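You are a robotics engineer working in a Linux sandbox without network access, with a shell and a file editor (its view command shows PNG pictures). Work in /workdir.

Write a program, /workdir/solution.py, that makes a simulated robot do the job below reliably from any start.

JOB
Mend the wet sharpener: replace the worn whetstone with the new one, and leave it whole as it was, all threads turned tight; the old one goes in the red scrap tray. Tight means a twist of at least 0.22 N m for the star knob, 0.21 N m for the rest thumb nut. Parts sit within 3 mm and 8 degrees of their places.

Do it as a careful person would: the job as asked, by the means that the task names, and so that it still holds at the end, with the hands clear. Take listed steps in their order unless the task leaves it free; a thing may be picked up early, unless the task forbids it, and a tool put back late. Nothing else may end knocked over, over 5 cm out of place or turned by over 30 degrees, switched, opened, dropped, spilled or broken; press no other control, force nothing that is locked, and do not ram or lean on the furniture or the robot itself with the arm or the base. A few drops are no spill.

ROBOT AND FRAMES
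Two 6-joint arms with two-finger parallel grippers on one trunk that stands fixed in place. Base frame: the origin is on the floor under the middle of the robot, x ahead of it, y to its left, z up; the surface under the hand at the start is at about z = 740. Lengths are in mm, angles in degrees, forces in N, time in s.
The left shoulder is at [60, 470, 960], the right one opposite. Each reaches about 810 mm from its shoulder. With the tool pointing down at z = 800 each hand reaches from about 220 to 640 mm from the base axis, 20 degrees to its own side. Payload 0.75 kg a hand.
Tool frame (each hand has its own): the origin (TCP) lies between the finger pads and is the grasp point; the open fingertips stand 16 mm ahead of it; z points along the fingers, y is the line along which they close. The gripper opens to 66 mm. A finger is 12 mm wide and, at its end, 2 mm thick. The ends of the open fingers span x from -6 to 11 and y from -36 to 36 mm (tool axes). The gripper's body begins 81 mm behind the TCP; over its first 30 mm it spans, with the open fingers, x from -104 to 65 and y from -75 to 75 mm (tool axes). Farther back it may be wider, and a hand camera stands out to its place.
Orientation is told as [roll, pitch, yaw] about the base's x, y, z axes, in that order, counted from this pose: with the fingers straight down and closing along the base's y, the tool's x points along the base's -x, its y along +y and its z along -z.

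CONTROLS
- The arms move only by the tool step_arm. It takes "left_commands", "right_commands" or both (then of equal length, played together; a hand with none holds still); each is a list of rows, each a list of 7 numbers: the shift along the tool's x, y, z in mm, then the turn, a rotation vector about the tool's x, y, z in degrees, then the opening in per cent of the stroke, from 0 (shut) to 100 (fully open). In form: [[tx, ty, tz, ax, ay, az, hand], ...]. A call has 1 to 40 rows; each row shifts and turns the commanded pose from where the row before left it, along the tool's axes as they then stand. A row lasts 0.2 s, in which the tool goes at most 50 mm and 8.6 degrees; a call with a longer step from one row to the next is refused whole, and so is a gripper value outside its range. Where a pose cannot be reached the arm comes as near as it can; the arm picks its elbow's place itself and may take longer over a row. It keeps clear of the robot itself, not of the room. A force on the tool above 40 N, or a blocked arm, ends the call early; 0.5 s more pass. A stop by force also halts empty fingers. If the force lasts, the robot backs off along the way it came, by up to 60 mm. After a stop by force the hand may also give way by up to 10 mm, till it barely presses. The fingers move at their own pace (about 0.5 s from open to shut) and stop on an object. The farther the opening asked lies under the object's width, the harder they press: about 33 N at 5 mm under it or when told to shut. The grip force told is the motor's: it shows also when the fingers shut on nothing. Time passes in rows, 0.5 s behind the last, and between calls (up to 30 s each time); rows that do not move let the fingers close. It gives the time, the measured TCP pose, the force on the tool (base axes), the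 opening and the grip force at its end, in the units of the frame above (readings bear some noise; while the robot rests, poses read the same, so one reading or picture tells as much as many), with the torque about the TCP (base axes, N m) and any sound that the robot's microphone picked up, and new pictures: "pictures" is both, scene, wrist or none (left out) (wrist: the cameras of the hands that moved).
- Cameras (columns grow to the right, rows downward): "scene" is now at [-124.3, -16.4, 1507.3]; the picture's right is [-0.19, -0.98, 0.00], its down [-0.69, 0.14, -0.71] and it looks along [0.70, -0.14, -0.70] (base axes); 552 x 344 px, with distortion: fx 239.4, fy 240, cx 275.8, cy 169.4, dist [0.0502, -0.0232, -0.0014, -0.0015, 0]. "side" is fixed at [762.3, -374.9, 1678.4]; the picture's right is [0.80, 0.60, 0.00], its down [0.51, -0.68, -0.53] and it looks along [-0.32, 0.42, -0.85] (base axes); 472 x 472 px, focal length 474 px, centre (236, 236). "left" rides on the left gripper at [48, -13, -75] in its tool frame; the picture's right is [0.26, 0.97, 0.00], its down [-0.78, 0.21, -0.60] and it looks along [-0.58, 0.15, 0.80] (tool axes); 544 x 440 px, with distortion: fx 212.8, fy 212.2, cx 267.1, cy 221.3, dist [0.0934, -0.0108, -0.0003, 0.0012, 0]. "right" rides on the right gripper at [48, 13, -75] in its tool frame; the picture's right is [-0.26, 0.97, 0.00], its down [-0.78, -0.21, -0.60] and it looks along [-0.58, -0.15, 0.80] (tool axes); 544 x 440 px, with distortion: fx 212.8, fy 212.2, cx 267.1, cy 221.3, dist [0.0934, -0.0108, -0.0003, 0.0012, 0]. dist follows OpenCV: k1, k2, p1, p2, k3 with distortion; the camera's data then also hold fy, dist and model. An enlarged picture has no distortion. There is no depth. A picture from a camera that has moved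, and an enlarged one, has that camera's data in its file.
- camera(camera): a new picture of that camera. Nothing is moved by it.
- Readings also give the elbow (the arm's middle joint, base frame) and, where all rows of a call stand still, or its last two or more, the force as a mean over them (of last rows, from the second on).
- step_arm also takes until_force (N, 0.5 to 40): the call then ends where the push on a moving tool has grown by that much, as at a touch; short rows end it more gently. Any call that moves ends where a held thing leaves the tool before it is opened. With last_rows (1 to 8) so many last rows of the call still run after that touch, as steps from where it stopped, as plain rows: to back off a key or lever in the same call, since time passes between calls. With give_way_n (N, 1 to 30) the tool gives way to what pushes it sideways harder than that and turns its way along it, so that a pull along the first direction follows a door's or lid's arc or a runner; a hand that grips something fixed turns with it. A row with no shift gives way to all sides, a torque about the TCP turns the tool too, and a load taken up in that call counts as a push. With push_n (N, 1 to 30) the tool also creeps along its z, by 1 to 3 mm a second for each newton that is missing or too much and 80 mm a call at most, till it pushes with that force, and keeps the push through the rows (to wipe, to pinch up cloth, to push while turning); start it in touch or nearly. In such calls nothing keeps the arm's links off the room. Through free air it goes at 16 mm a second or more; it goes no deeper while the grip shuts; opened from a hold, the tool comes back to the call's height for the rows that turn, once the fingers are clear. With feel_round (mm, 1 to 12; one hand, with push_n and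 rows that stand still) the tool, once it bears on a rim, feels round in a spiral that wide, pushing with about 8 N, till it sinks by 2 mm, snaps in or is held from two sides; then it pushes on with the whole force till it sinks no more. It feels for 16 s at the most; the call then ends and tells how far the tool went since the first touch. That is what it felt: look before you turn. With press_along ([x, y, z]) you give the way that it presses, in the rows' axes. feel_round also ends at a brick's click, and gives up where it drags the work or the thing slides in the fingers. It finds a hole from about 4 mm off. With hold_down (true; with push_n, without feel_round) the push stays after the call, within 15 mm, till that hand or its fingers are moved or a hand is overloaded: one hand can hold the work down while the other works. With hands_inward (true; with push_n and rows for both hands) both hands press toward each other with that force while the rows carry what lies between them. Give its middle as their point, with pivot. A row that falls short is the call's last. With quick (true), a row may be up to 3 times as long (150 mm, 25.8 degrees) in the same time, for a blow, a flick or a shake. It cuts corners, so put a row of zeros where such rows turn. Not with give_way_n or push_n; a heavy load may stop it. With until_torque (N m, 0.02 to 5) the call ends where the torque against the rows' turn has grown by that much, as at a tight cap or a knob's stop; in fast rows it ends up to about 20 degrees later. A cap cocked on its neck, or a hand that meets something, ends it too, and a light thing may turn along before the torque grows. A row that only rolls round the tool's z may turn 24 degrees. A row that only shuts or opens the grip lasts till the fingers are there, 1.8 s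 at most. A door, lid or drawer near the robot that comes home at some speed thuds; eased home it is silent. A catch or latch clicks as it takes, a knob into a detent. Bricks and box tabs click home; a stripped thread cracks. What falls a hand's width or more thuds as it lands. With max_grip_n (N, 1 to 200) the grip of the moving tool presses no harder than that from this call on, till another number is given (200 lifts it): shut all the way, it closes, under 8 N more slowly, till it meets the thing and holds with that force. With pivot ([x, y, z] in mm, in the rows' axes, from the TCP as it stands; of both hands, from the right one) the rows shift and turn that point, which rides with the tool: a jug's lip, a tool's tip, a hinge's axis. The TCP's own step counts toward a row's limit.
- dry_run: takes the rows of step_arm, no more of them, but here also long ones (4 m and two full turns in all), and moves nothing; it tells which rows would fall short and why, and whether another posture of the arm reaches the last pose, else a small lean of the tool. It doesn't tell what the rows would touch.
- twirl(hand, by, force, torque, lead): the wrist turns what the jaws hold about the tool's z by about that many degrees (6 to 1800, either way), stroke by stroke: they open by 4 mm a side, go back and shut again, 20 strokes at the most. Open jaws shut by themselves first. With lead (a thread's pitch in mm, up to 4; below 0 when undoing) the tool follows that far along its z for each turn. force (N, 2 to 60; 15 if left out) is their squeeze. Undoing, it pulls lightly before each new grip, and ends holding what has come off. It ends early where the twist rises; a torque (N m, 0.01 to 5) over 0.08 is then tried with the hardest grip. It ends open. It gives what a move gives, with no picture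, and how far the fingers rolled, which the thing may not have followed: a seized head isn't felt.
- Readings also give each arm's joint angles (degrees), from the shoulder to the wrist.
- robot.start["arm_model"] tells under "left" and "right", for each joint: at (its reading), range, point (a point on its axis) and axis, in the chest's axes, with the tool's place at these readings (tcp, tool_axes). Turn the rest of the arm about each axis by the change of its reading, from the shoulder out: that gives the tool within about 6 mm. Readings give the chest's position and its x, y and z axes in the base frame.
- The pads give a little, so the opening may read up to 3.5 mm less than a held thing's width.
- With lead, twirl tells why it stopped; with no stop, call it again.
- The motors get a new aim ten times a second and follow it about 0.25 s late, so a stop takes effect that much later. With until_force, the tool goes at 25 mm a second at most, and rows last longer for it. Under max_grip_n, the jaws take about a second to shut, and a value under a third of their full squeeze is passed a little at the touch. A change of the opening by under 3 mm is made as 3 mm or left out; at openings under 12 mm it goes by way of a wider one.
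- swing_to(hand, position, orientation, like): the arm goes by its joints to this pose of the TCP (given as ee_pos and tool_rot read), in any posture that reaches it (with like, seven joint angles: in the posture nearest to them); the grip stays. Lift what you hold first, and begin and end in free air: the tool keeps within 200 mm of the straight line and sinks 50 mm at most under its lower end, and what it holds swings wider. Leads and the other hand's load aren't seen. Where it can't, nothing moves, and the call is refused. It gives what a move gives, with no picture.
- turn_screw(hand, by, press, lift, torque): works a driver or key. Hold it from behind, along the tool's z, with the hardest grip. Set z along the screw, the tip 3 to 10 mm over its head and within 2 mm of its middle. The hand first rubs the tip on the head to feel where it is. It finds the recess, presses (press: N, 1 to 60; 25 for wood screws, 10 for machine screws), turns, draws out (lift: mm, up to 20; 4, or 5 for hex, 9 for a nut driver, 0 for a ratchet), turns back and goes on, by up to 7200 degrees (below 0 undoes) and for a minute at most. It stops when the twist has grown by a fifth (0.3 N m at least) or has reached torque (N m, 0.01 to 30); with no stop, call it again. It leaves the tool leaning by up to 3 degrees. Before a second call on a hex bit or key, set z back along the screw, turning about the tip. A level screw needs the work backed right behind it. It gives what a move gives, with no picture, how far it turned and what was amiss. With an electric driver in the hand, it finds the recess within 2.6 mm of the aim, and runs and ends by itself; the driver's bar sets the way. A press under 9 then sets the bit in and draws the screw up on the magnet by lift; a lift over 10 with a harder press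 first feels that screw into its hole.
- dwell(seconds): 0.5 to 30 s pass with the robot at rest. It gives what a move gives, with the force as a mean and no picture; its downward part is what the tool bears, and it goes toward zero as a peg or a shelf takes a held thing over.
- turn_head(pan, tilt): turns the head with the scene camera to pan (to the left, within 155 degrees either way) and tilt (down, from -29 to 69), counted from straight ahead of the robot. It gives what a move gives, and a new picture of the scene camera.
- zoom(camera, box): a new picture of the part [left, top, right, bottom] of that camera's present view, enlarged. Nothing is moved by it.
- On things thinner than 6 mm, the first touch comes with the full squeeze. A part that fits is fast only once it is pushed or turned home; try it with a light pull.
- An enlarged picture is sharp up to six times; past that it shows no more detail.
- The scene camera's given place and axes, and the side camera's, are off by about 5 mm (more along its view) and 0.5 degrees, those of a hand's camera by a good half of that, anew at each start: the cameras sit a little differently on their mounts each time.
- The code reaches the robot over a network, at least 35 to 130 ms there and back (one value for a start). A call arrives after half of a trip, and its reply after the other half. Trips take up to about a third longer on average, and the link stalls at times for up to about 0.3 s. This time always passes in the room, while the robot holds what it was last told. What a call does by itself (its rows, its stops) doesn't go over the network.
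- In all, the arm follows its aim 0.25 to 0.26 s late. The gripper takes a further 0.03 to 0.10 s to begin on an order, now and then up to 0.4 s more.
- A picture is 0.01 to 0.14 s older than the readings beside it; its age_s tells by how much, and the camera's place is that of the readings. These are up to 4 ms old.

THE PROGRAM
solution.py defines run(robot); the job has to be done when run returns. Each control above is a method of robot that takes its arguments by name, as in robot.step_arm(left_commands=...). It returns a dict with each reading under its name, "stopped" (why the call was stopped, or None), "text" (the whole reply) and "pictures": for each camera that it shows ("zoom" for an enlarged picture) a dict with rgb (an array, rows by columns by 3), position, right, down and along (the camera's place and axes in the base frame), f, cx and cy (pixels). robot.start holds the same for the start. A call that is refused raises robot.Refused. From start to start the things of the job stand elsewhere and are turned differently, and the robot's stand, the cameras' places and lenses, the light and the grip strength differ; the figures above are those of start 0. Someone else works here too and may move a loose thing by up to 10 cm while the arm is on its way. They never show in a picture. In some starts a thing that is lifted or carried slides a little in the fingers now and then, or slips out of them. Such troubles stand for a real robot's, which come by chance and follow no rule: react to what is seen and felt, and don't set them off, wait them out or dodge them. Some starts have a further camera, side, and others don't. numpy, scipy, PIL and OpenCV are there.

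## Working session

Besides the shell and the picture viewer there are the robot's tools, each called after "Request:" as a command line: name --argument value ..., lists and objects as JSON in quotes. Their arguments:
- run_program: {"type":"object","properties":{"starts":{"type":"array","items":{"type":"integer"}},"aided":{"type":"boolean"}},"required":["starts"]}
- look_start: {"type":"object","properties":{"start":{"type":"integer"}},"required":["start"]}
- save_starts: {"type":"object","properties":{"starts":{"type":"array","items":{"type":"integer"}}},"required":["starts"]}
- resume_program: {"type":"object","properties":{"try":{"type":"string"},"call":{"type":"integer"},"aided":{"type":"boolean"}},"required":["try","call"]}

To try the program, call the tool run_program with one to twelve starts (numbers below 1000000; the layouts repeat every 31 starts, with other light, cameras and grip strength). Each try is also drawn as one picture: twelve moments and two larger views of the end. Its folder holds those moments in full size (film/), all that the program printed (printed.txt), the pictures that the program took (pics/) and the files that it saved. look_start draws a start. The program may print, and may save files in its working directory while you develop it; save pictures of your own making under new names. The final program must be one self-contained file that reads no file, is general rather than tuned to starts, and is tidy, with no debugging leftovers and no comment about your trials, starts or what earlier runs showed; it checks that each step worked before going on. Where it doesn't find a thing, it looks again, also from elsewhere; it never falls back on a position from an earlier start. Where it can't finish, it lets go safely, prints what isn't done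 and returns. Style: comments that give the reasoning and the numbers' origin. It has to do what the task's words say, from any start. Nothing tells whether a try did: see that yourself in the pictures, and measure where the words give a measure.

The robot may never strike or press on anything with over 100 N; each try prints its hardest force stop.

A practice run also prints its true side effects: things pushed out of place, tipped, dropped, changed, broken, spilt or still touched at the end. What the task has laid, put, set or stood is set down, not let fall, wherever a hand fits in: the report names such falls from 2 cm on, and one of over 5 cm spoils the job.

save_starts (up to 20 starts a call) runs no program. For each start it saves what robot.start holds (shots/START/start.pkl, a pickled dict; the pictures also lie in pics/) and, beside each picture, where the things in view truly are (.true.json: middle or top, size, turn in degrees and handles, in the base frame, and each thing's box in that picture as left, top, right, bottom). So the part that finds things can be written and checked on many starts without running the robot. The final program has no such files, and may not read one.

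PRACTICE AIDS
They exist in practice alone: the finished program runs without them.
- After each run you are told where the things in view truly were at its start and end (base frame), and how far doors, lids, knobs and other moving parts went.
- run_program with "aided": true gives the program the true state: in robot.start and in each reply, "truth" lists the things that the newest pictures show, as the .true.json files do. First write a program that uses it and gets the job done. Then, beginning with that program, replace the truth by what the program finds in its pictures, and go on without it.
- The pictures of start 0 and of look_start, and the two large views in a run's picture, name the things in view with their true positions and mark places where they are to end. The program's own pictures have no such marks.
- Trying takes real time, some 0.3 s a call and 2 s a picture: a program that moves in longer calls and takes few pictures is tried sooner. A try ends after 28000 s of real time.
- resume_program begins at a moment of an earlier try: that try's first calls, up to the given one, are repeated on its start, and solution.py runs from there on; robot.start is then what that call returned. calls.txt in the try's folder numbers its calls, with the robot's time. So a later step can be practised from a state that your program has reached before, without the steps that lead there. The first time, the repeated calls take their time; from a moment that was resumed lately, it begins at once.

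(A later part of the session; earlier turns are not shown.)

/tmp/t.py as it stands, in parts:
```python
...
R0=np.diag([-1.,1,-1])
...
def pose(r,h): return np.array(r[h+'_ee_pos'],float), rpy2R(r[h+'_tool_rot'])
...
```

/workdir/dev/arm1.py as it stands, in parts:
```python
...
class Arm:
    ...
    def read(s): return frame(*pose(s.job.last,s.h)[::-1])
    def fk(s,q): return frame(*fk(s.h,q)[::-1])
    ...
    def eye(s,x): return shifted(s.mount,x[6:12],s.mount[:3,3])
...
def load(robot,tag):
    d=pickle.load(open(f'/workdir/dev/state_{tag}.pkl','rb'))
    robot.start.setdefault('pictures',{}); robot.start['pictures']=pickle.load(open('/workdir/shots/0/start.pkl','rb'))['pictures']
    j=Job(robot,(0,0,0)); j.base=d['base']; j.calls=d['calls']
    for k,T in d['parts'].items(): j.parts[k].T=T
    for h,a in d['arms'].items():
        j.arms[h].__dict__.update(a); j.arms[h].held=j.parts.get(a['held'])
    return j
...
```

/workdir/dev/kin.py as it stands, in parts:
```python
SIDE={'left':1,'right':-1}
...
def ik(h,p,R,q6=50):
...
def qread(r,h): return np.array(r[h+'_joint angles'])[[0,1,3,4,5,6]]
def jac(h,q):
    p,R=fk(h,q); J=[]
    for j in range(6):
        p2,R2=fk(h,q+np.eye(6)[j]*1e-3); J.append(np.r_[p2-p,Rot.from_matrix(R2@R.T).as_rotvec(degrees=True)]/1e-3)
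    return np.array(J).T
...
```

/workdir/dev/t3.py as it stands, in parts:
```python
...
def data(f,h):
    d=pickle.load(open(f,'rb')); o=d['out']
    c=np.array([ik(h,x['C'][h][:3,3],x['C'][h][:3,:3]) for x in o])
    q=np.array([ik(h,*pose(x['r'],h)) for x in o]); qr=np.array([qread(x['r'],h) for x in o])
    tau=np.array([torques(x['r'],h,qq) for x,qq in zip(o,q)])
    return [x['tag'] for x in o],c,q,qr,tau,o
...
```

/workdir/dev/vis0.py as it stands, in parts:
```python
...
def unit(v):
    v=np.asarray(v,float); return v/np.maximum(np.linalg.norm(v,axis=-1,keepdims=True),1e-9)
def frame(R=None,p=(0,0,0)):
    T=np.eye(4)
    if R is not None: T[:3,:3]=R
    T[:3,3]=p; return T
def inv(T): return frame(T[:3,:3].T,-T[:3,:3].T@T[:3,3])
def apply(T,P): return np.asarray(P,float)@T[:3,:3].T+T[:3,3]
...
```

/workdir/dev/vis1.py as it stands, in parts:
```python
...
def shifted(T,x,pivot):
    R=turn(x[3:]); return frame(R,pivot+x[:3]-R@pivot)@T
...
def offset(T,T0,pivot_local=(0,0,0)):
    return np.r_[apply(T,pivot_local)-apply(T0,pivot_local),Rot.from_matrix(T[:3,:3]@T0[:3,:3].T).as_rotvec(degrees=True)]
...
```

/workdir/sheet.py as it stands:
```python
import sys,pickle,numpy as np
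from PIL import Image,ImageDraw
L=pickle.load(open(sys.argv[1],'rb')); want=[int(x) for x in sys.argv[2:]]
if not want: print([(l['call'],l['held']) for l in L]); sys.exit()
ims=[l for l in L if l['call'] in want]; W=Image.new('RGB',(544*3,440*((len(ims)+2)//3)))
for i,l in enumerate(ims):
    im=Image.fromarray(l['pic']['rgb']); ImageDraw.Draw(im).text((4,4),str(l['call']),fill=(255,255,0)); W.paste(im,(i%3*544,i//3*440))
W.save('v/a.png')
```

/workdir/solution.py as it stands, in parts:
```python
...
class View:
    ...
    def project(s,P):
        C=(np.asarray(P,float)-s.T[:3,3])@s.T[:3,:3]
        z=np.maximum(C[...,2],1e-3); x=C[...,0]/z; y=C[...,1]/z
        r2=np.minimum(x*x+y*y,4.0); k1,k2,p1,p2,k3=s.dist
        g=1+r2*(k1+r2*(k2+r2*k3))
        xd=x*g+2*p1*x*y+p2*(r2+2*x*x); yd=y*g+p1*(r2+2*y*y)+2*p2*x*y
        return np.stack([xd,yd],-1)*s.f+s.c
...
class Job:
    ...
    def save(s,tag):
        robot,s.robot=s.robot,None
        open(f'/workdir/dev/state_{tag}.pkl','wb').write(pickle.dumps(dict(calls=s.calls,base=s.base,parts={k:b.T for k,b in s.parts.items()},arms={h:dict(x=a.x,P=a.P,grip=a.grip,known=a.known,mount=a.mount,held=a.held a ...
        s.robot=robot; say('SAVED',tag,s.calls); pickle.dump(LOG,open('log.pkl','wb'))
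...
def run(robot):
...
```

View /workdir/v/a.png

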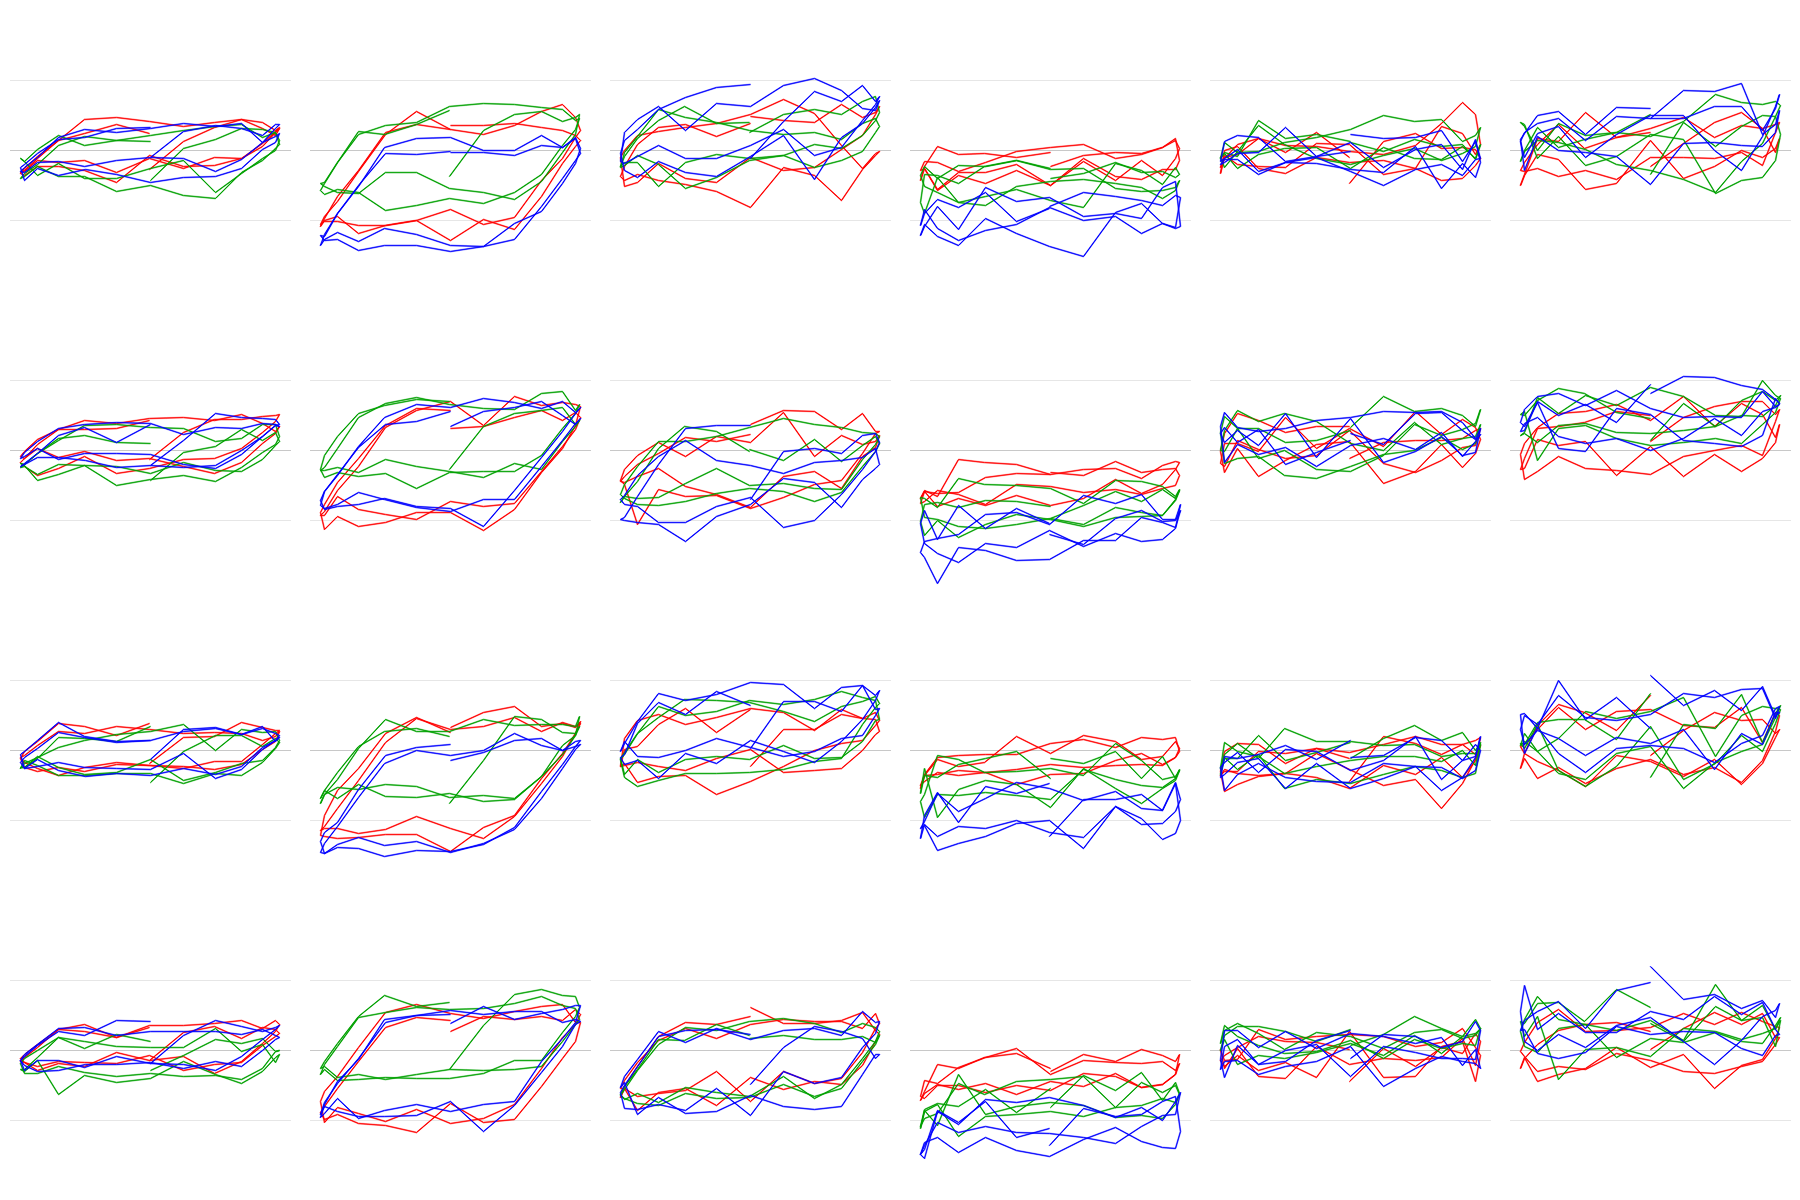

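```bash
cd /workdir; cat > dev/t4.py <<'E'
src=open('dev/t3.py').read().split("if __name__")[0]; exec(src)
from scipy.optimize import least_squares
F=lambda h,q: frame(*fk(h,q)[::-1])
for f,h in [('runs/022_start0/id.pkl','left'),('runs/022_start0/id.pkl','right'),('runs/022_start42/id.pkl','left'),('runs/022_start42/id.pkl','right'),('runs/022_start41/id.pkl','left')]:
    tag,c,q,qr,tau,o=data(f,h); st=pickle.load(open(f,'rb'))['start']; p0=np.array(st[h+'_ee_pos']); tag=np.array(tag)
    M=[frame(*pose(x['r'],h)[::-1]) for x in o]
    reach=np.array([np.linalg.norm((m[:3,3]-[60,470*SIDE[h],0])[:2]) for m in M])/500
    def sim(x):
        cc=np.array([ik(h,*(lambda T:(T[:3,3],T[:3,:3]))(shifted(k['C'][h],x[:6],p0))) for k in o]); out=[]; prev=qread(st,h)
        for i in range(len(o)):
            b=x[6:12]+np.r_[0,x[12],x[13],0,0,0]*(reach[i]-1); d=np.r_[0,x[14]*reach[i],x[15],0,x[16],0]
            prev=np.clip(prev,cc[i]+d-b,cc[i]+d+b); out.append(prev)
        return np.array(out)
    def res(x):
        Q=sim(x); return np.array([offset(m,F(h,k)) for m,k in zip(M,Q)])
    s=least_squares(lambda x:np.r_[(res(x)*[1,1,1,3,3,3]).ravel(),x*.3],np.r_[np.zeros(6),.3,.8,.4,.15,.15,.15,np.zeros(5)],diff_step=1e-3,x_scale=1,max_nfev=12)
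    R=res(s.x); print(f,h,st[h+'_tool_rot'],'\n off',s.x[:6],'b',s.x[6:12],s.x[12:])
    for t in ('sine0','sine1','sine2','rand0','rand1','rand2'): print('  ',t,R[tag==t].mean(0),R[tag==t].std(0),'joint',(q-sim(s.x))[tag==t].std(0))
    i=np.where(np.char.startswith(tag,'still'))[0]; print('  still',np.array([offset(M[k],M[k-1]) for k in i]).std(0))
E
python3 dev/t4.py
```

```text
runs/022_start0/id.pkl left [0.9, 0.7, -0.1] 
 off [-0.88  0.57  8.55 -1.16 -1.02  0.02] b [0.3  0.67 0.36 0.14 0.12 0.22] [0.59 0.03 1.47 0.26 0.24]
   sine0 [-0.43  0.59 -0.67  0.03  0.07  0.05] [0.62 0.66 1.03 0.14 0.16 0.14] joint [0.08 0.12 0.23 0.11 0.2  0.17]
   sine1 [-0.03 -0.01  0.29  0.03 -0.02  0.06] [0.76 0.42 0.67 0.14 0.12 0.16] joint [0.13 0.15 0.15 0.16 0.15 0.26]
   sine2 [ 0.07 -0.58  0.17 -0.15  0.09  0.09] [0.8  0.64 1.04 0.11 0.19 0.13] joint [0.09 0.12 0.17 0.18 0.15 0.21]
   rand0 [-0.07  0.17 -0.43 -0.01  0.08  0.07] [0.73 0.75 1.22 0.17 0.18 0.12] joint [0.09 0.15 0.2  0.11 0.17 0.14]
   rand1 [ 0.44  0.14  0.02 -0.01  0.04  0.1 ] [0.52 0.51 0.58 0.12 0.14 0.15] joint [0.1  0.09 0.1  0.17 0.17 0.26]
   rand2 [ 0.31 -0.44  0.68 -0.2   0.02  0.07] [0.7  0.69 0.89 0.12 0.16 0.12] joint [0.1  0.1  0.19 0.2  0.18 0.24]
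  still [0.26 0.27 0.26 0.06 0.06 0.09]
runs/022_start0/id.pkl right [-1.0, 0.6, 0.5] 
 off [-0.47  0.09 10.22  1.16 -0.66 -0.11] b [0.3  0.67 0.45 0.16 0.13 0.31] [ 0.5   0.11  1.22  0.5  -0.09]
   sine0 [ 0.26 -0.1  -0.38  0.04  0.04  0.08] [0.72 0.5  0.99 0.17 0.17 0.14] joint [0.09 0.14 0.19 0.11 0.17 0.16]
   sine1 [ 0.46  0.08 -0.1   0.03 -0.02  0.09] [0.7  0.52 0.85 0.1  0.18 0.15] joint [0.09 0.14 0.13 0.12 0.22 0.18]
   sine2 [-0.62 -0.24  0.58  0.13  0.08 -0.03] [0.87 0.65 1.04 0.13 0.2  0.16] joint [0.09 0.12 0.2  0.19 0.2  0.2 ]
   rand0 [-0.26 -0.33 -0.74 -0.07  0.1   0.07] [0.61 0.78 0.72 0.21 0.15 0.14] joint [0.07 0.1  0.16 0.14 0.21 0.16]
   rand1 [ 0.28  0.15  0.13  0.06 -0.01 -0.  ] [0.69 0.69 0.56 0.12 0.15 0.15] joint [0.12 0.11 0.12 0.11 0.19 0.19]
   rand2 [-0.49  0.36  0.6   0.17  0.15 -0.08] [0.55 0.75 0.66 0.15 0.16 0.14] joint [0.09 0.11 0.21 0.16 0.23 0.21]
  still [0.39 0.3  0.43 0.12 0.08 0.11]
runs/022_start42/id.pkl left [0.8, 0.5, -0.2] 
 off [-0.28  0.05  8.38 -1.19 -1.09 -0.04] b [0.23 0.7  0.38 0.17 0.16 0.29] [ 0.58 -0.01  1.45  0.39  0.31]
   sine0 [-0.33  0.57 -0.36  0.01  0.02 -0.  ] [0.57 0.42 1.02 0.15 0.15 0.13] joint [0.07 0.13 0.17 0.11 0.15 0.16]
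   sine1 [ 0.12 -0.04  0.14  0.05  0.01  0.07] [0.66 0.43 0.49 0.12 0.14 0.13] joint [0.09 0.1  0.12 0.17 0.15 0.24]
   sine2 [-0.05 -0.28  0.04 -0.11  0.08  0.07] [0.55 0.59 0.68 0.11 0.14 0.13] joint [0.09 0.08 0.13 0.17 0.15 0.21]
   rand0 [ 0.09 -0.39 -0.29 -0.02 -0.01  0.01] [0.51 0.58 0.83 0.14 0.15 0.13] joint [0.06 0.07 0.15 0.11 0.16 0.16]
   rand1 [0.28 0.15 0.   0.01 0.03 0.08] [0.6  0.49 0.56 0.12 0.14 0.19] joint [0.11 0.11 0.15 0.17 0.18 0.19]
   rand2 [ 0.08 -0.31  0.65 -0.12  0.08  0.02] [0.56 0.63 1.01 0.15 0.17 0.15] joint [0.08 0.14 0.16 0.17 0.19 0.22]
  still [0.34 0.27 0.34 0.07 0.09 0.06]
runs/022_start42/id.pkl right [-1.1, 0.7, 0.3] 
 off [-0.82 -0.02  9.55  1.16 -0.78 -0.13] b [0.26 0.68 0.43 0.14 0.14 0.23] [0.49 0.02 1.29 0.45 0.04]
   sine0 [ 0.13 -0.29 -0.48 -0.02  0.05  0.07] [0.58 0.41 1.13 0.15 0.19 0.13] joint [0.07 0.14 0.12 0.11 0.18 0.14]
   sine1 [ 0.27  0.23 -0.11  0.07 -0.03  0.08] [0.6  0.41 0.67 0.13 0.14 0.12] joint [0.12 0.12 0.09 0.16 0.12 0.22]
   sine2 [-0.32  0.04  0.73  0.14  0.09 -0.07] [0.76 0.48 1.01 0.13 0.19 0.15] joint [0.07 0.1  0.18 0.18 0.17 0.24]
   rand0 [ 0.06 -0.32 -0.9  -0.03  0.1   0.04] [0.57 0.67 1.   0.18 0.16 0.14] joint [0.07 0.12 0.18 0.09 0.17 0.15]
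   rand1 [0.29 0.23 0.28 0.05 0.01 0.02] [0.52 0.62 0.42 0.13 0.15 0.2 ] joint [0.12 0.09 0.13 0.15 0.19 0.28]
   rand2 [-0.55  0.16  0.47  0.09  0.19 -0.01] [0.77 0.67 1.18 0.15 0.23 0.18] joint [0.07 0.13 0.18 0.17 0.2  0.24]
  still [0.44 0.27 0.38 0.09 0.09 0.13]
runs/022_start41/id.pkl left [1.2, 0.7, -0.2] 
 off [ -1.94  -3.37 -29.76   1.48  -0.3    4.7 ] b [0.45 0.85 0.16 0.16 0.27 0.32] [ -0.97   0.24   8.06 -21.1   13.94]
   sine0 [-18.3   22.77 -24.68  -1.83   0.61  -5.07] [2.22 3.38 1.74 0.46 0.23 0.75] joint [0.31 0.18 0.43 0.84 0.36 0.55]
   sine1 [ 9.06 -5.1   6.35 -1.16  0.08  8.24] [1.   1.22 2.42 0.85 0.25 0.84] joint [0.21 0.47 0.32 0.21 0.41 0.86]
   sine2 [  5.35 -12.85  13.27  -4.52   1.5    2.23] [1.17 0.85 2.81 0.15 0.29 0.8 ] joint [0.09 0.46 0.43 0.32 0.31 0.9 ]
   rand0 [-17.51  21.66 -23.93  -2.03   0.61  -5.1 ] [1.67 2.   2.07 0.32 0.33 0.63] joint [0.19 0.21 0.35 0.41 0.36 0.28]
   rand1 [ 9.66 -4.15  5.25 -1.09  0.12  8.43] [2.77 1.6  2.48 0.35 0.6  0.49] joint [0.19 0.34 0.28 0.62 0.45 0.81]
   rand2 [  5.72 -13.06  12.93  -4.55   1.46   2.17] [2.51 1.33 2.73 0.42 0.47 0.47] joint [0.15 0.53 0.6  0.69 0.34 0.9 ]
  still [0.24 0.5  0.33 0.12 0.11 0.05]
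```

```bash
cd /workdir; cat > dev/t5.py <<'E'
src=open('dev/t3.py').read().split("if __name__")[0]; exec(src)
from scipy.optimize import least_squares
F=lambda h,q: frame(*fk(h,q)[::-1])
rows=[]
for f,h in [('runs/022_start0/id.pkl','left'),('runs/022_start0/id.pkl','right'),('runs/022_start42/id.pkl','left'),('runs/022_start42/id.pkl','right')]:
    tag,c,q,qr,tau,o=data(f,h); st=pickle.load(open(f,'rb'))['start']; p0=np.array(st[h+'_ee_pos']); tag=np.array(tag)
    print(h,p0,st[h+'_tool_rot'],qread(st,h))
    C0=frame(R0,p0+[-0.6,0,9]); M0=frame(*pose(st,h)[::-1])
    cc=np.array([ik(h,*(lambda T:(T[:3,3],T[:3,:3]))(C0@inv(M0)@k['C'][h])) for k in o])
    qq=(q+qr)/2
    for i in range(1,len(o)):
        T=F(h,qq[i]); el=np.array(o[i]['r'][h+'_elbow']); sh=np.array([60,470*SIDE[h],960]); w=apply(T,(0,0,-L3)); out=unit((w-sh)*[1,1,0])
        rows.append((f+h,tag[i],o[i]['n'],cc[i],cc[i]-cc[i-1],qq[i],qq[i]-qq[i-1],tau[i],[(el-sh)@out,(w-el)@out,(T[:3,3]-w)@out],J:=jac(h,qq[i])))
key=np.array([r[0] for r in rows]); tag=np.array([r[1] for r in rows]); n=np.array([r[2] for r in rows]); c,dc,q,dq,tau,lev,J=(np.array([r[k] for r in rows]) for k in range(3,10))
for j in range(6):
    m=(np.abs(dq[:,j])>.35)&(tag!='far'); s=np.sign(dq[:,j]); e=(c-q)[:,j]
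    grav=np.degrees(J[:,2,j])/500
    X=np.c_[s,s*np.abs(dc[:,j])/n,s*np.abs(grav),np.ones(len(s)),lev/300,grav]
    b=np.linalg.lstsq(X[m],e[m],rcond=None)[0]; r=(e-X@b)
    print(j,'s,s*v,s*g,1,lev,g',b,'res',r[m].std().round(3),[ (t,r[m&np.char.startswith(tag,t)].std().round(2)) for t in('sine','rand')],'lag1',np.corrcoef(r[1:][m[1:]&m[:-1]],r[:-1][m[1:]&m[:-1]])[0,1].round(2), [r[m&(key==k)].mean().round(2) for k in np.unique(key)])
    X=np.c_[s,np.ones(len(s)),grav]; b=np.linalg.lstsq(X[m],tau[m,j],rcond=None)[0]; print('    tau',b,(tau[:,j]-X@b)[m].std().round(2), np.corrcoef((tau[:,j]-X@b)[m],r[m])[0,1].round(2))
# reset
for h in SIDE:
    tag,c,q,qr,tau,o=data('runs/022_start41/id.pkl',h); k=[i for i,x in enumerate(o) if x['r']['stopped']][0]
    Mk=frame(*pose(o[k]['r'],h)[::-1]); idx=range(k+1,k+80)
    cc=np.array([ik(h,*(lambda T:(T[:3,3],T[:3,:3]))(Mk@inv(o[k]['C'][h])@o[i]['C'][h])) for i in idx])
    print(h,k,'after reset c-q',(cc-q[list(idx)]).mean(0),(cc-q[list(idx)])[:3])
tag,c,q,qr,tau,o=data('runs/022_start0/id.pkl','left'); st=pickle.load(open('runs/022_start0/id.pkl','rb'))['start']
print(o[0]['r']['text'])
E
python3 dev/t5.py
```

```text
left [ 316.2  159.5 1091.5] [0.9, 0.7, -0.1] [50.4  9.8 71.4  0.  99.9 50.3]
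right [ 281.   -65.9 1041.6] [-1.0, 0.6, 0.5] [61.3 21.5 63.9  0.1 95.7 60.8]
left [ 304.5  180.6 1081.8] [0.8, 0.5, -0.2] [49.8  4.6 80.2 -0.1 96.2 49.6]
right [ 271.3  -98.9 1062.4] [-1.1, 0.7, 0.3] [60.3 14.5 70.5  0.1 96.4 60. ]
0 s,s*v,s*g,1,lev,g [ 0.24  0.04  0.    0.3  -0.29 -0.13 -0.16  0.  ] res 0.12 [('sine', np.float64(0.12)), ('rand', np.float64(0.12))] lag1 0.32 [np.float64(0.03), np.float64(0.04), np.float64(-0.03), np.float64(-0.04)]
    tau [-0.08  0.01  0.  ] 0.22 -0.03
1 s,s*v,s*g,1,lev,g [     0.06      0.1       0.62     -0.23 -59551.55 -59550.97 -59551.23 -99250.9 ] res 0.173 [('sine', np.float64(0.17)), ('rand', np.float64(0.17))] lag1 0.77 [np.float64(-0.0), np.float64(0.02), np.float64(-0.15), np.float64(0.13)]
    tau [-0.45  0.04 -0.11] 0.37 -0.05
2 s,s*v,s*g,1,lev,g [ 0.25  0.07  0.2   1.27  1.37 -3.36  0.08 -1.4 ] res 0.239 [('sine', np.float64(0.25)), ('rand', np.float64(0.22))] lag1 0.74 [np.float64(-0.16), np.float64(0.21), np.float64(-0.02), np.float64(-0.02)]
    tau [-0.57  0.08  0.17] 0.38 -0.14
3 s,s*v,s*g,1,lev,g [ 0.09  0.07  0.05 -0.29 -0.25  0.41 -0.6   1.63] res 0.187 [('sine', np.float64(0.19)), ('rand', np.float64(0.18))] lag1 0.44 [np.float64(0.03), np.float64(-0.17), np.float64(0.14), np.float64(0.0)]
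    tau [-0.07 -0.   -0.11] 0.11 -0.03
4 s,s*v,s*g,1,lev,g [ 0.08  0.09 -0.63  0.24 -0.05 -0.04 -2.3  -3.61] res 0.274 [('sine', np.float64(0.27)), ('rand', np.float64(0.28))] lag1 0.68 [np.float64(0.14), np.float64(-0.15), np.float64(0.26), np.float64(-0.24)]
    tau [-0.05 -0.05  0.63] 0.33 -0.09
5 s,s*v,s*g,1,lev,g [ 0.18  0.1   0.    0.61 -0.04 -0.29 -0.08  0.  ] res 0.315 [('sine', np.float64(0.32)), ('rand', np.float64(0.3))] lag1 0.58 [np.float64(-0.22), np.float64(0.36), np.float64(-0.15), np.float64(-0.01)]
    tau [-0.04  0.    0.  ] 0.03 -0.09
left 80 after reset c-q [-0.36 -0.57  0.67  0.21 -0.2  -0.52] [[-0.03 -0.16  0.3   0.09 -0.26 -0.07]
 [ 0.05  0.06  0.87  0.41  0.09 -0.12]
 [-0.05 -0.12  1.32  0.23 -0.27 -0.2 ]]
right 80 after reset c-q [ 0.67 -0.06  0.92  0.6   0.   -0.2 ] [[ 0.02 -0.01  0.24  0.11 -0.44 -0.15]
 [ 0.58  0.45  0.87  0.83  0.5   0.41]
 [ 1.12  0.92  1.46  1.73  1.4   0.56]]
time_s: 3.8
left_ee_pos: [398.3, 157.4, 965.5]
left_tool_rot: [-0.4, -0.1, 0.0]
left_wrist_force: [-0.7, 0.1, 1.5]
left_ft_torque: [0.02, 0.05, 0.03]
left_finger_gap: 65.9
left_grasp_force: 0.2
left_joint angles: [42.6, 21.2, 0.0, 79.0, 0.2, 79.5, 42.6]
left_elbow: [181.0, 359.0, 1217.9]
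right_ee_pos: [399.5, -157.5, 964.8]
right_tool_rot: [0.6, -0.2, 0.2]
right_wrist_force: [-0.6, 0.7, 1.0]
right_ft_torque: [-0.05, 0.0, -0.04]
right_finger_gap: 65.9
right_grasp_force: 0.1
right_joint angles: [42.5, 21.3, 0.0, 79.0, 0.4, 79.3, 42.2]
right_elbow: [181.0, -358.9, 1218.2]
left joints allow a turn about the tool's z of: [210.0, -130.0]
right joints allow a turn about the tool's z of: [130.0, -210.0]
chest position: [0.1, -0.1, 960.1]
chest axes: [[1.0, 0.0, 0.0], [0.0, 1.0, 0.0], [0.0, 0.0, 1.0]]
head pan, tilt: [-11.2, 44.5]
```

```bash
cd /workdir; cat > dev/t6.py <<'E'
src=open('dev/t3.py').read().split("if __name__")[0]; exec(src)
from scipy.optimize import least_squares
F=lambda h,q: frame(*fk(h,q)[::-1])
sets=[]
for f,h in [('runs/022_start0/id.pkl','left'),('runs/022_start0/id.pkl','right'),('runs/022_start42/id.pkl','left'),('runs/022_start42/id.pkl','right'),('runs/022_start41/id.pkl','left'),('runs/022_start41/id.pkl','right')]:
    d=pickle.load(open(f,'rb')); o=d['out']; st=d['start']
    if '41' in f:
        k=80; Mk=frame(*pose(o[k]['r'],h)[::-1])
        sets.append((f+'a',h,st,[x['C'][h] for x in o[:80]],[x['r'] for x in o[:80]]))
        sets.append((f+'b',h,o[k]['r'],[Mk@inv(o[k]['C'][h])@x['C'][h] for x in o[81:]],[x['r'] for x in o[81:]]))
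    else: sets.append((f,h,st,[x['C'][h] for x in o],[x['r'] for x in o]))
def levers(h,q):
    J=jac(h,q); return np.degrees(J[2])/500
pre=[]
for f,h,st,C,Rr in sets:
    M=[frame(*pose(r,h)[::-1]) for r in Rr]; q=np.array([(ik(h,m[:3,3],m[:3,:3])+qread(r,h))/2 for m,r in zip(M,Rr)])
    c=np.array([ik(h,T[:3,3],T[:3,:3]) for T in C]); p0=np.array(st[h+'_ee_pos'])
    S=np.array([[(ik(h,*(lambda T:(T[:3,3],T[:3,:3]))(shifted(T,e*.1,p0)))-cc)/.1 for e in np.eye(6)] for T,cc in zip(C,c)])
    pre.append((q,c,S,np.array([levers(h,k) for k in q]),qread(st,h),np.array([jac(h,k) for k in q])))
def sim(p,off,g):
    q,c,S,L,prev,J=p; cc=c+np.einsum('k,nkj->nj',off,S); out=[]
    for i in range(len(c)):
        b=g[:6]+g[6:12]*np.abs(L[i]); d=g[12:18]*L[i]+g[18:24]
        prev=np.clip(prev,cc[i]+d-b,cc[i]+d+b); out.append(prev)
    return np.array(out)
def res(x,flat=True):
    R=[(p[0]-sim(p,x[24+6*k:30+6*k],x[:24]))[3:] for k,p in enumerate(pre)]
    return np.r_[np.concatenate(R).ravel()/.15,x[:24]*np.r_[[1]*6,[3]*6,[.3]*6,[30]*6],x[24:]*.05] if flat else R
x0=np.r_[.3,.2,.3,.15,.15,.15,0,.5,0,0,0,0,np.zeros(12+6*len(pre))]
s=least_squares(res,x0,max_nfev=15,diff_step=None); x=s.x
print('b0',x[:6],'\nb1',x[6:12],'\nd',x[12:18],x[18:24])
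for k,(R,p) in enumerate(zip(res(x,0),pre)): print(sets[k][:2],'off',x[24+6*k:30+6*k],'\n   sd',R.std(0),'cart',np.einsum('nij,nj->ni',p[5][3:],R).std(0),'lag',[np.corrcoef(R[1:,j],R[:-1,j])[0,1].round(2) for j in range(6)])
print(pre[0][3][[5,90,170]])
E
python3 dev/t6.py
```

```text
b0 [0.29 0.16 0.28 0.18 0.12 0.29] 
b1 [-0.    0.55  0.23 -0.1   0.32 -0.  ] 
d [-0.   -1.35 -0.24 -2.59 -1.79  0.  ] [-0.    0.04  0.05  0.12  0.15 -0.14]
('runs/022_start0/id.pkl', 'left') off [-0.66  0.57  7.61 -0.95 -0.91  0.07] 
   sd [0.11 0.15 0.24 0.16 0.18 0.23] cart [1.04 0.81 1.17 0.16 0.22 0.18] lag [np.float64(0.4), np.float64(0.64), np.float64(0.66), np.float64(0.2), np.float64(0.3), np.float64(0.31)]
('runs/022_start0/id.pkl', 'right') off [-1.07 -0.71  9.77  1.16 -0.74 -0.1 ] 
   sd [0.1  0.16 0.18 0.14 0.2  0.2 ] cart [0.83 0.72 1.11 0.16 0.21 0.17] lag [np.float64(0.43), np.float64(0.74), np.float64(0.6), np.float64(0.21), np.float64(0.32), np.float64(0.29)]
('runs/022_start42/id.pkl', 'left') off [-0.37  0.25  7.1  -0.86 -0.85  0.  ] 
   sd [0.1  0.13 0.19 0.15 0.17 0.21] cart [0.82 0.75 0.88 0.14 0.18 0.17] lag [np.float64(0.38), np.float64(0.62), np.float64(0.6), np.float64(0.09), np.float64(0.14), np.float64(0.12)]
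('runs/022_start42/id.pkl', 'right') off [-1.27 -0.63  8.88  1.07 -0.76 -0.11] 
   sd [0.1  0.14 0.15 0.16 0.19 0.23] cart [0.78 0.64 1.22 0.16 0.21 0.18] lag [np.float64(0.39), np.float64(0.68), np.float64(0.39), np.float64(0.22), np.float64(0.27), np.float64(0.32)]
('runs/022_start41/id.pkla', 'left') off [-0.34  0.83 10.83 -1.21 -0.77  0.05] 
   sd [0.1  0.16 0.23 0.12 0.19 0.17] cart [0.67 0.83 1.03 0.17 0.16 0.16] lag [np.float64(0.46), np.float64(0.59), np.float64(0.45), np.float64(0.13), np.float64(0.11), np.float64(0.12)]
('runs/022_start41/id.pklb', 'left') off [ 4.01 -4.42  6.49 -0.49 -1.18  0.06] 
   sd [0.1  0.1  0.2  0.16 0.18 0.2 ] cart [0.84 0.76 1.07 0.15 0.2  0.15] lag [np.float64(0.48), np.float64(0.48), np.float64(0.47), np.float64(0.32), np.float64(0.16), np.float64(0.22)]
('runs/022_start41/id.pkla', 'right') off [-0.82 -0.98  7.32  0.18 -1.13 -0.05] 
   sd [0.07 0.12 0.18 0.13 0.17 0.14] cart [0.65 0.58 1.11 0.16 0.19 0.15] lag [np.float64(0.1), np.float64(0.5), np.float64(0.5), np.float64(0.17), np.float64(0.43), np.float64(0.06)]
('runs/022_start41/id.pklb', 'right') off [ 6.86 -0.35  9.5   0.64 -1.43 -0.68] 
   sd [0.57 0.47 0.76 0.67 0.87 0.51] cart [9.15 1.5  7.4  0.78 1.92 0.35] lag [np.float64(0.88), np.float64(0.89), np.float64(0.91), np.float64(0.87), np.float64(0.9), np.float64(0.83)]
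[[ 0.   -0.88 -0.53  0.02  0.05  0.  ]
 [ 0.   -0.53 -0.36  0.01  0.05  0.  ]
 [ 0.   -0.9  -0.55 -0.11 -0.01  0.  ]]
```

```bash
cd /workdir; python3 sheet.py runs/019_start0/log.pkl; python3 sheet.py runs/020_start0/log.pkl 194 201 215 221 225 235; cp v/a.png v/b.png
```

```text
[(37, None), (43, None), (61, None), (66, None), (69, 'nutL'), (71, 'nutL'), (78, None), (81, None), (83, None), (85, None), (92, None), (110, None), (117, None), (120, 'nutR'), (122, 'nutR'), (130, None), (134, None), (140, None), (143, 'rest'), (147, 'rest'), (155, None), (158, None), (165, None), (191, None)]
```

View /workdir/v/b.png

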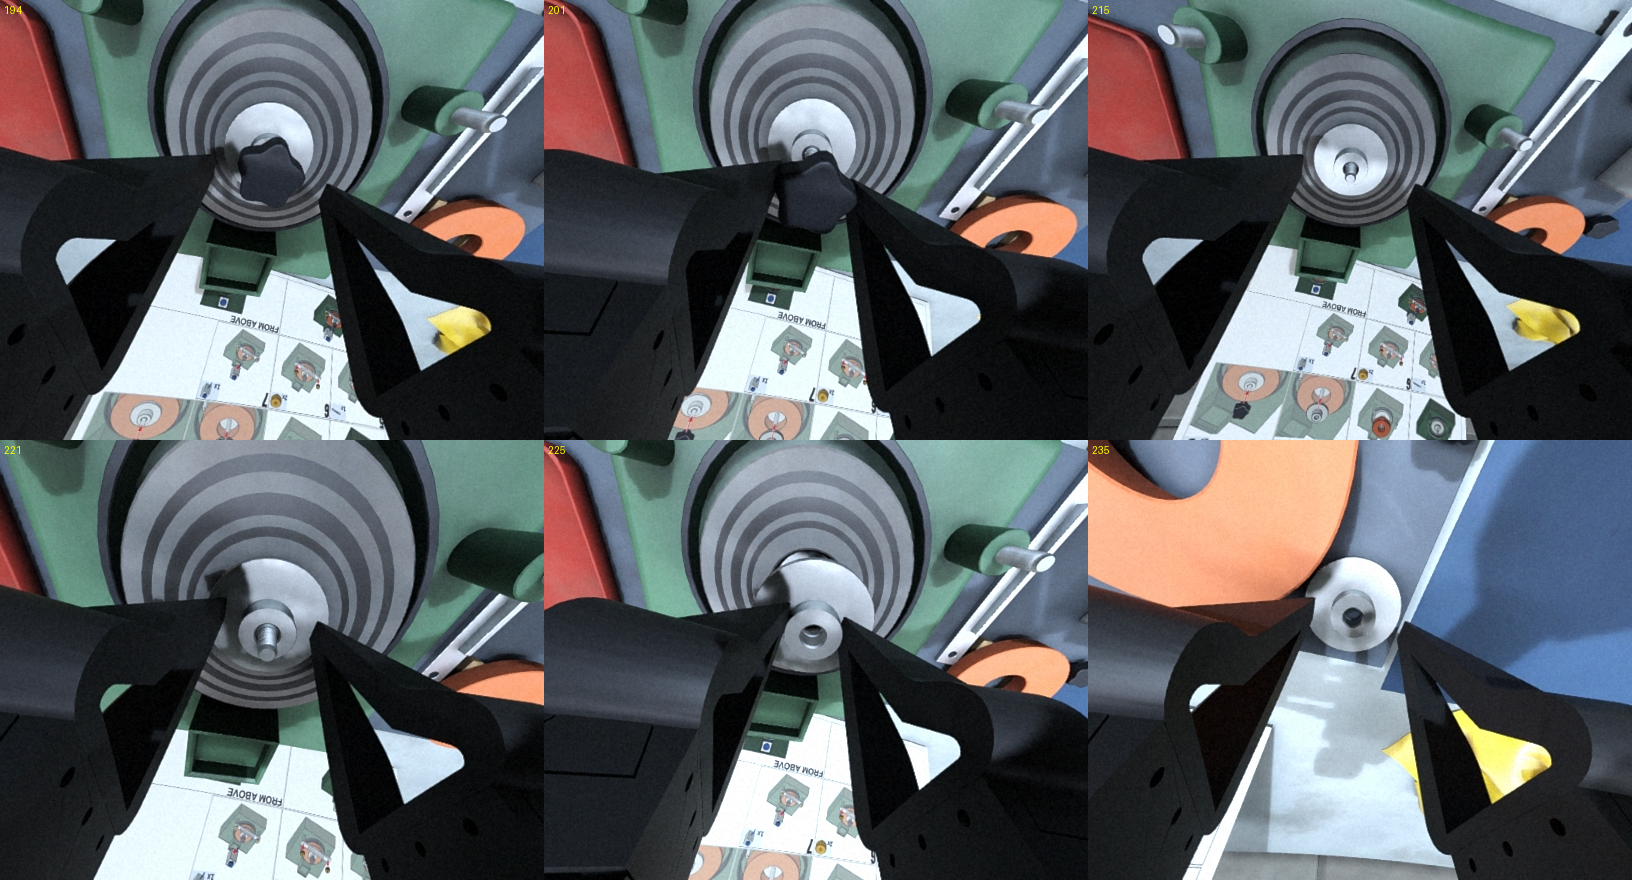

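```bash
cd /workdir; cat > dev/t7.py <<'E'
exec(open('solution.py').read().split('def run(')[0]); exec(open('dev/ba.py').read())
from PIL import Image
L={(f,l['call']):l for f in ('019','020') for l in pickle.load(open(f'runs/{f}_start0/log.pkl','rb'))}
def view(l): v=View(l['pic']); v.T=l['T'].copy(); return v
def rect(l,c,z,half=40,s=5):
    v=view(l); g=np.arange(half,-half,-1/s); X,Y=np.meshgrid(g,g,indexing='ij'); uv=v.project(np.stack([X+c[0],Y+c[1],0*X+z],-1)).astype(np.float32)
    im=cv2.remap(v.rgb,uv[...,0],uv[...,1],cv2.INTER_CUBIC); im=(255*(im/255.)**.6).astype(np.uint8)
    for k in range(-half,half+1,10):
        i=int((half-k)*s)
        if i<len(g): im[i,::6]=(255,0,0); im[::6,i]=(255,0,0)
    return im
T=[(('019',158),(0,0),140),(('019',165),(0,0),140),(('019',191),(0,0),147),(('020',197),(0,0),147),(('020',201),(0,1),176),(('020',212),(50,374),21),
(('020',221),(0,0),119),(('020',225),(-1,3),161),(('019',130),(-47,-95),121),(('019',134),(-47,95),121),(('019',143),(-47,95),150),(('019',155),(-32,210),8)]
W=Image.new('RGB',(1600,1200))
for i,(k,c,z) in enumerate(T): W.paste(Image.fromarray(rect(L[k],c,z)),(i%4*400,i//4*400))
W.save('v/a.png')
E
python3 dev/t7.py; python3 - <<'E'
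import os
os.chdir('/workdir'); os.system('cp v/a.png v/b.png; python3 sheet.py runs/019_start0/log.pkl 134 140 143 147 155 122')
E
```

```text
(no output)
```

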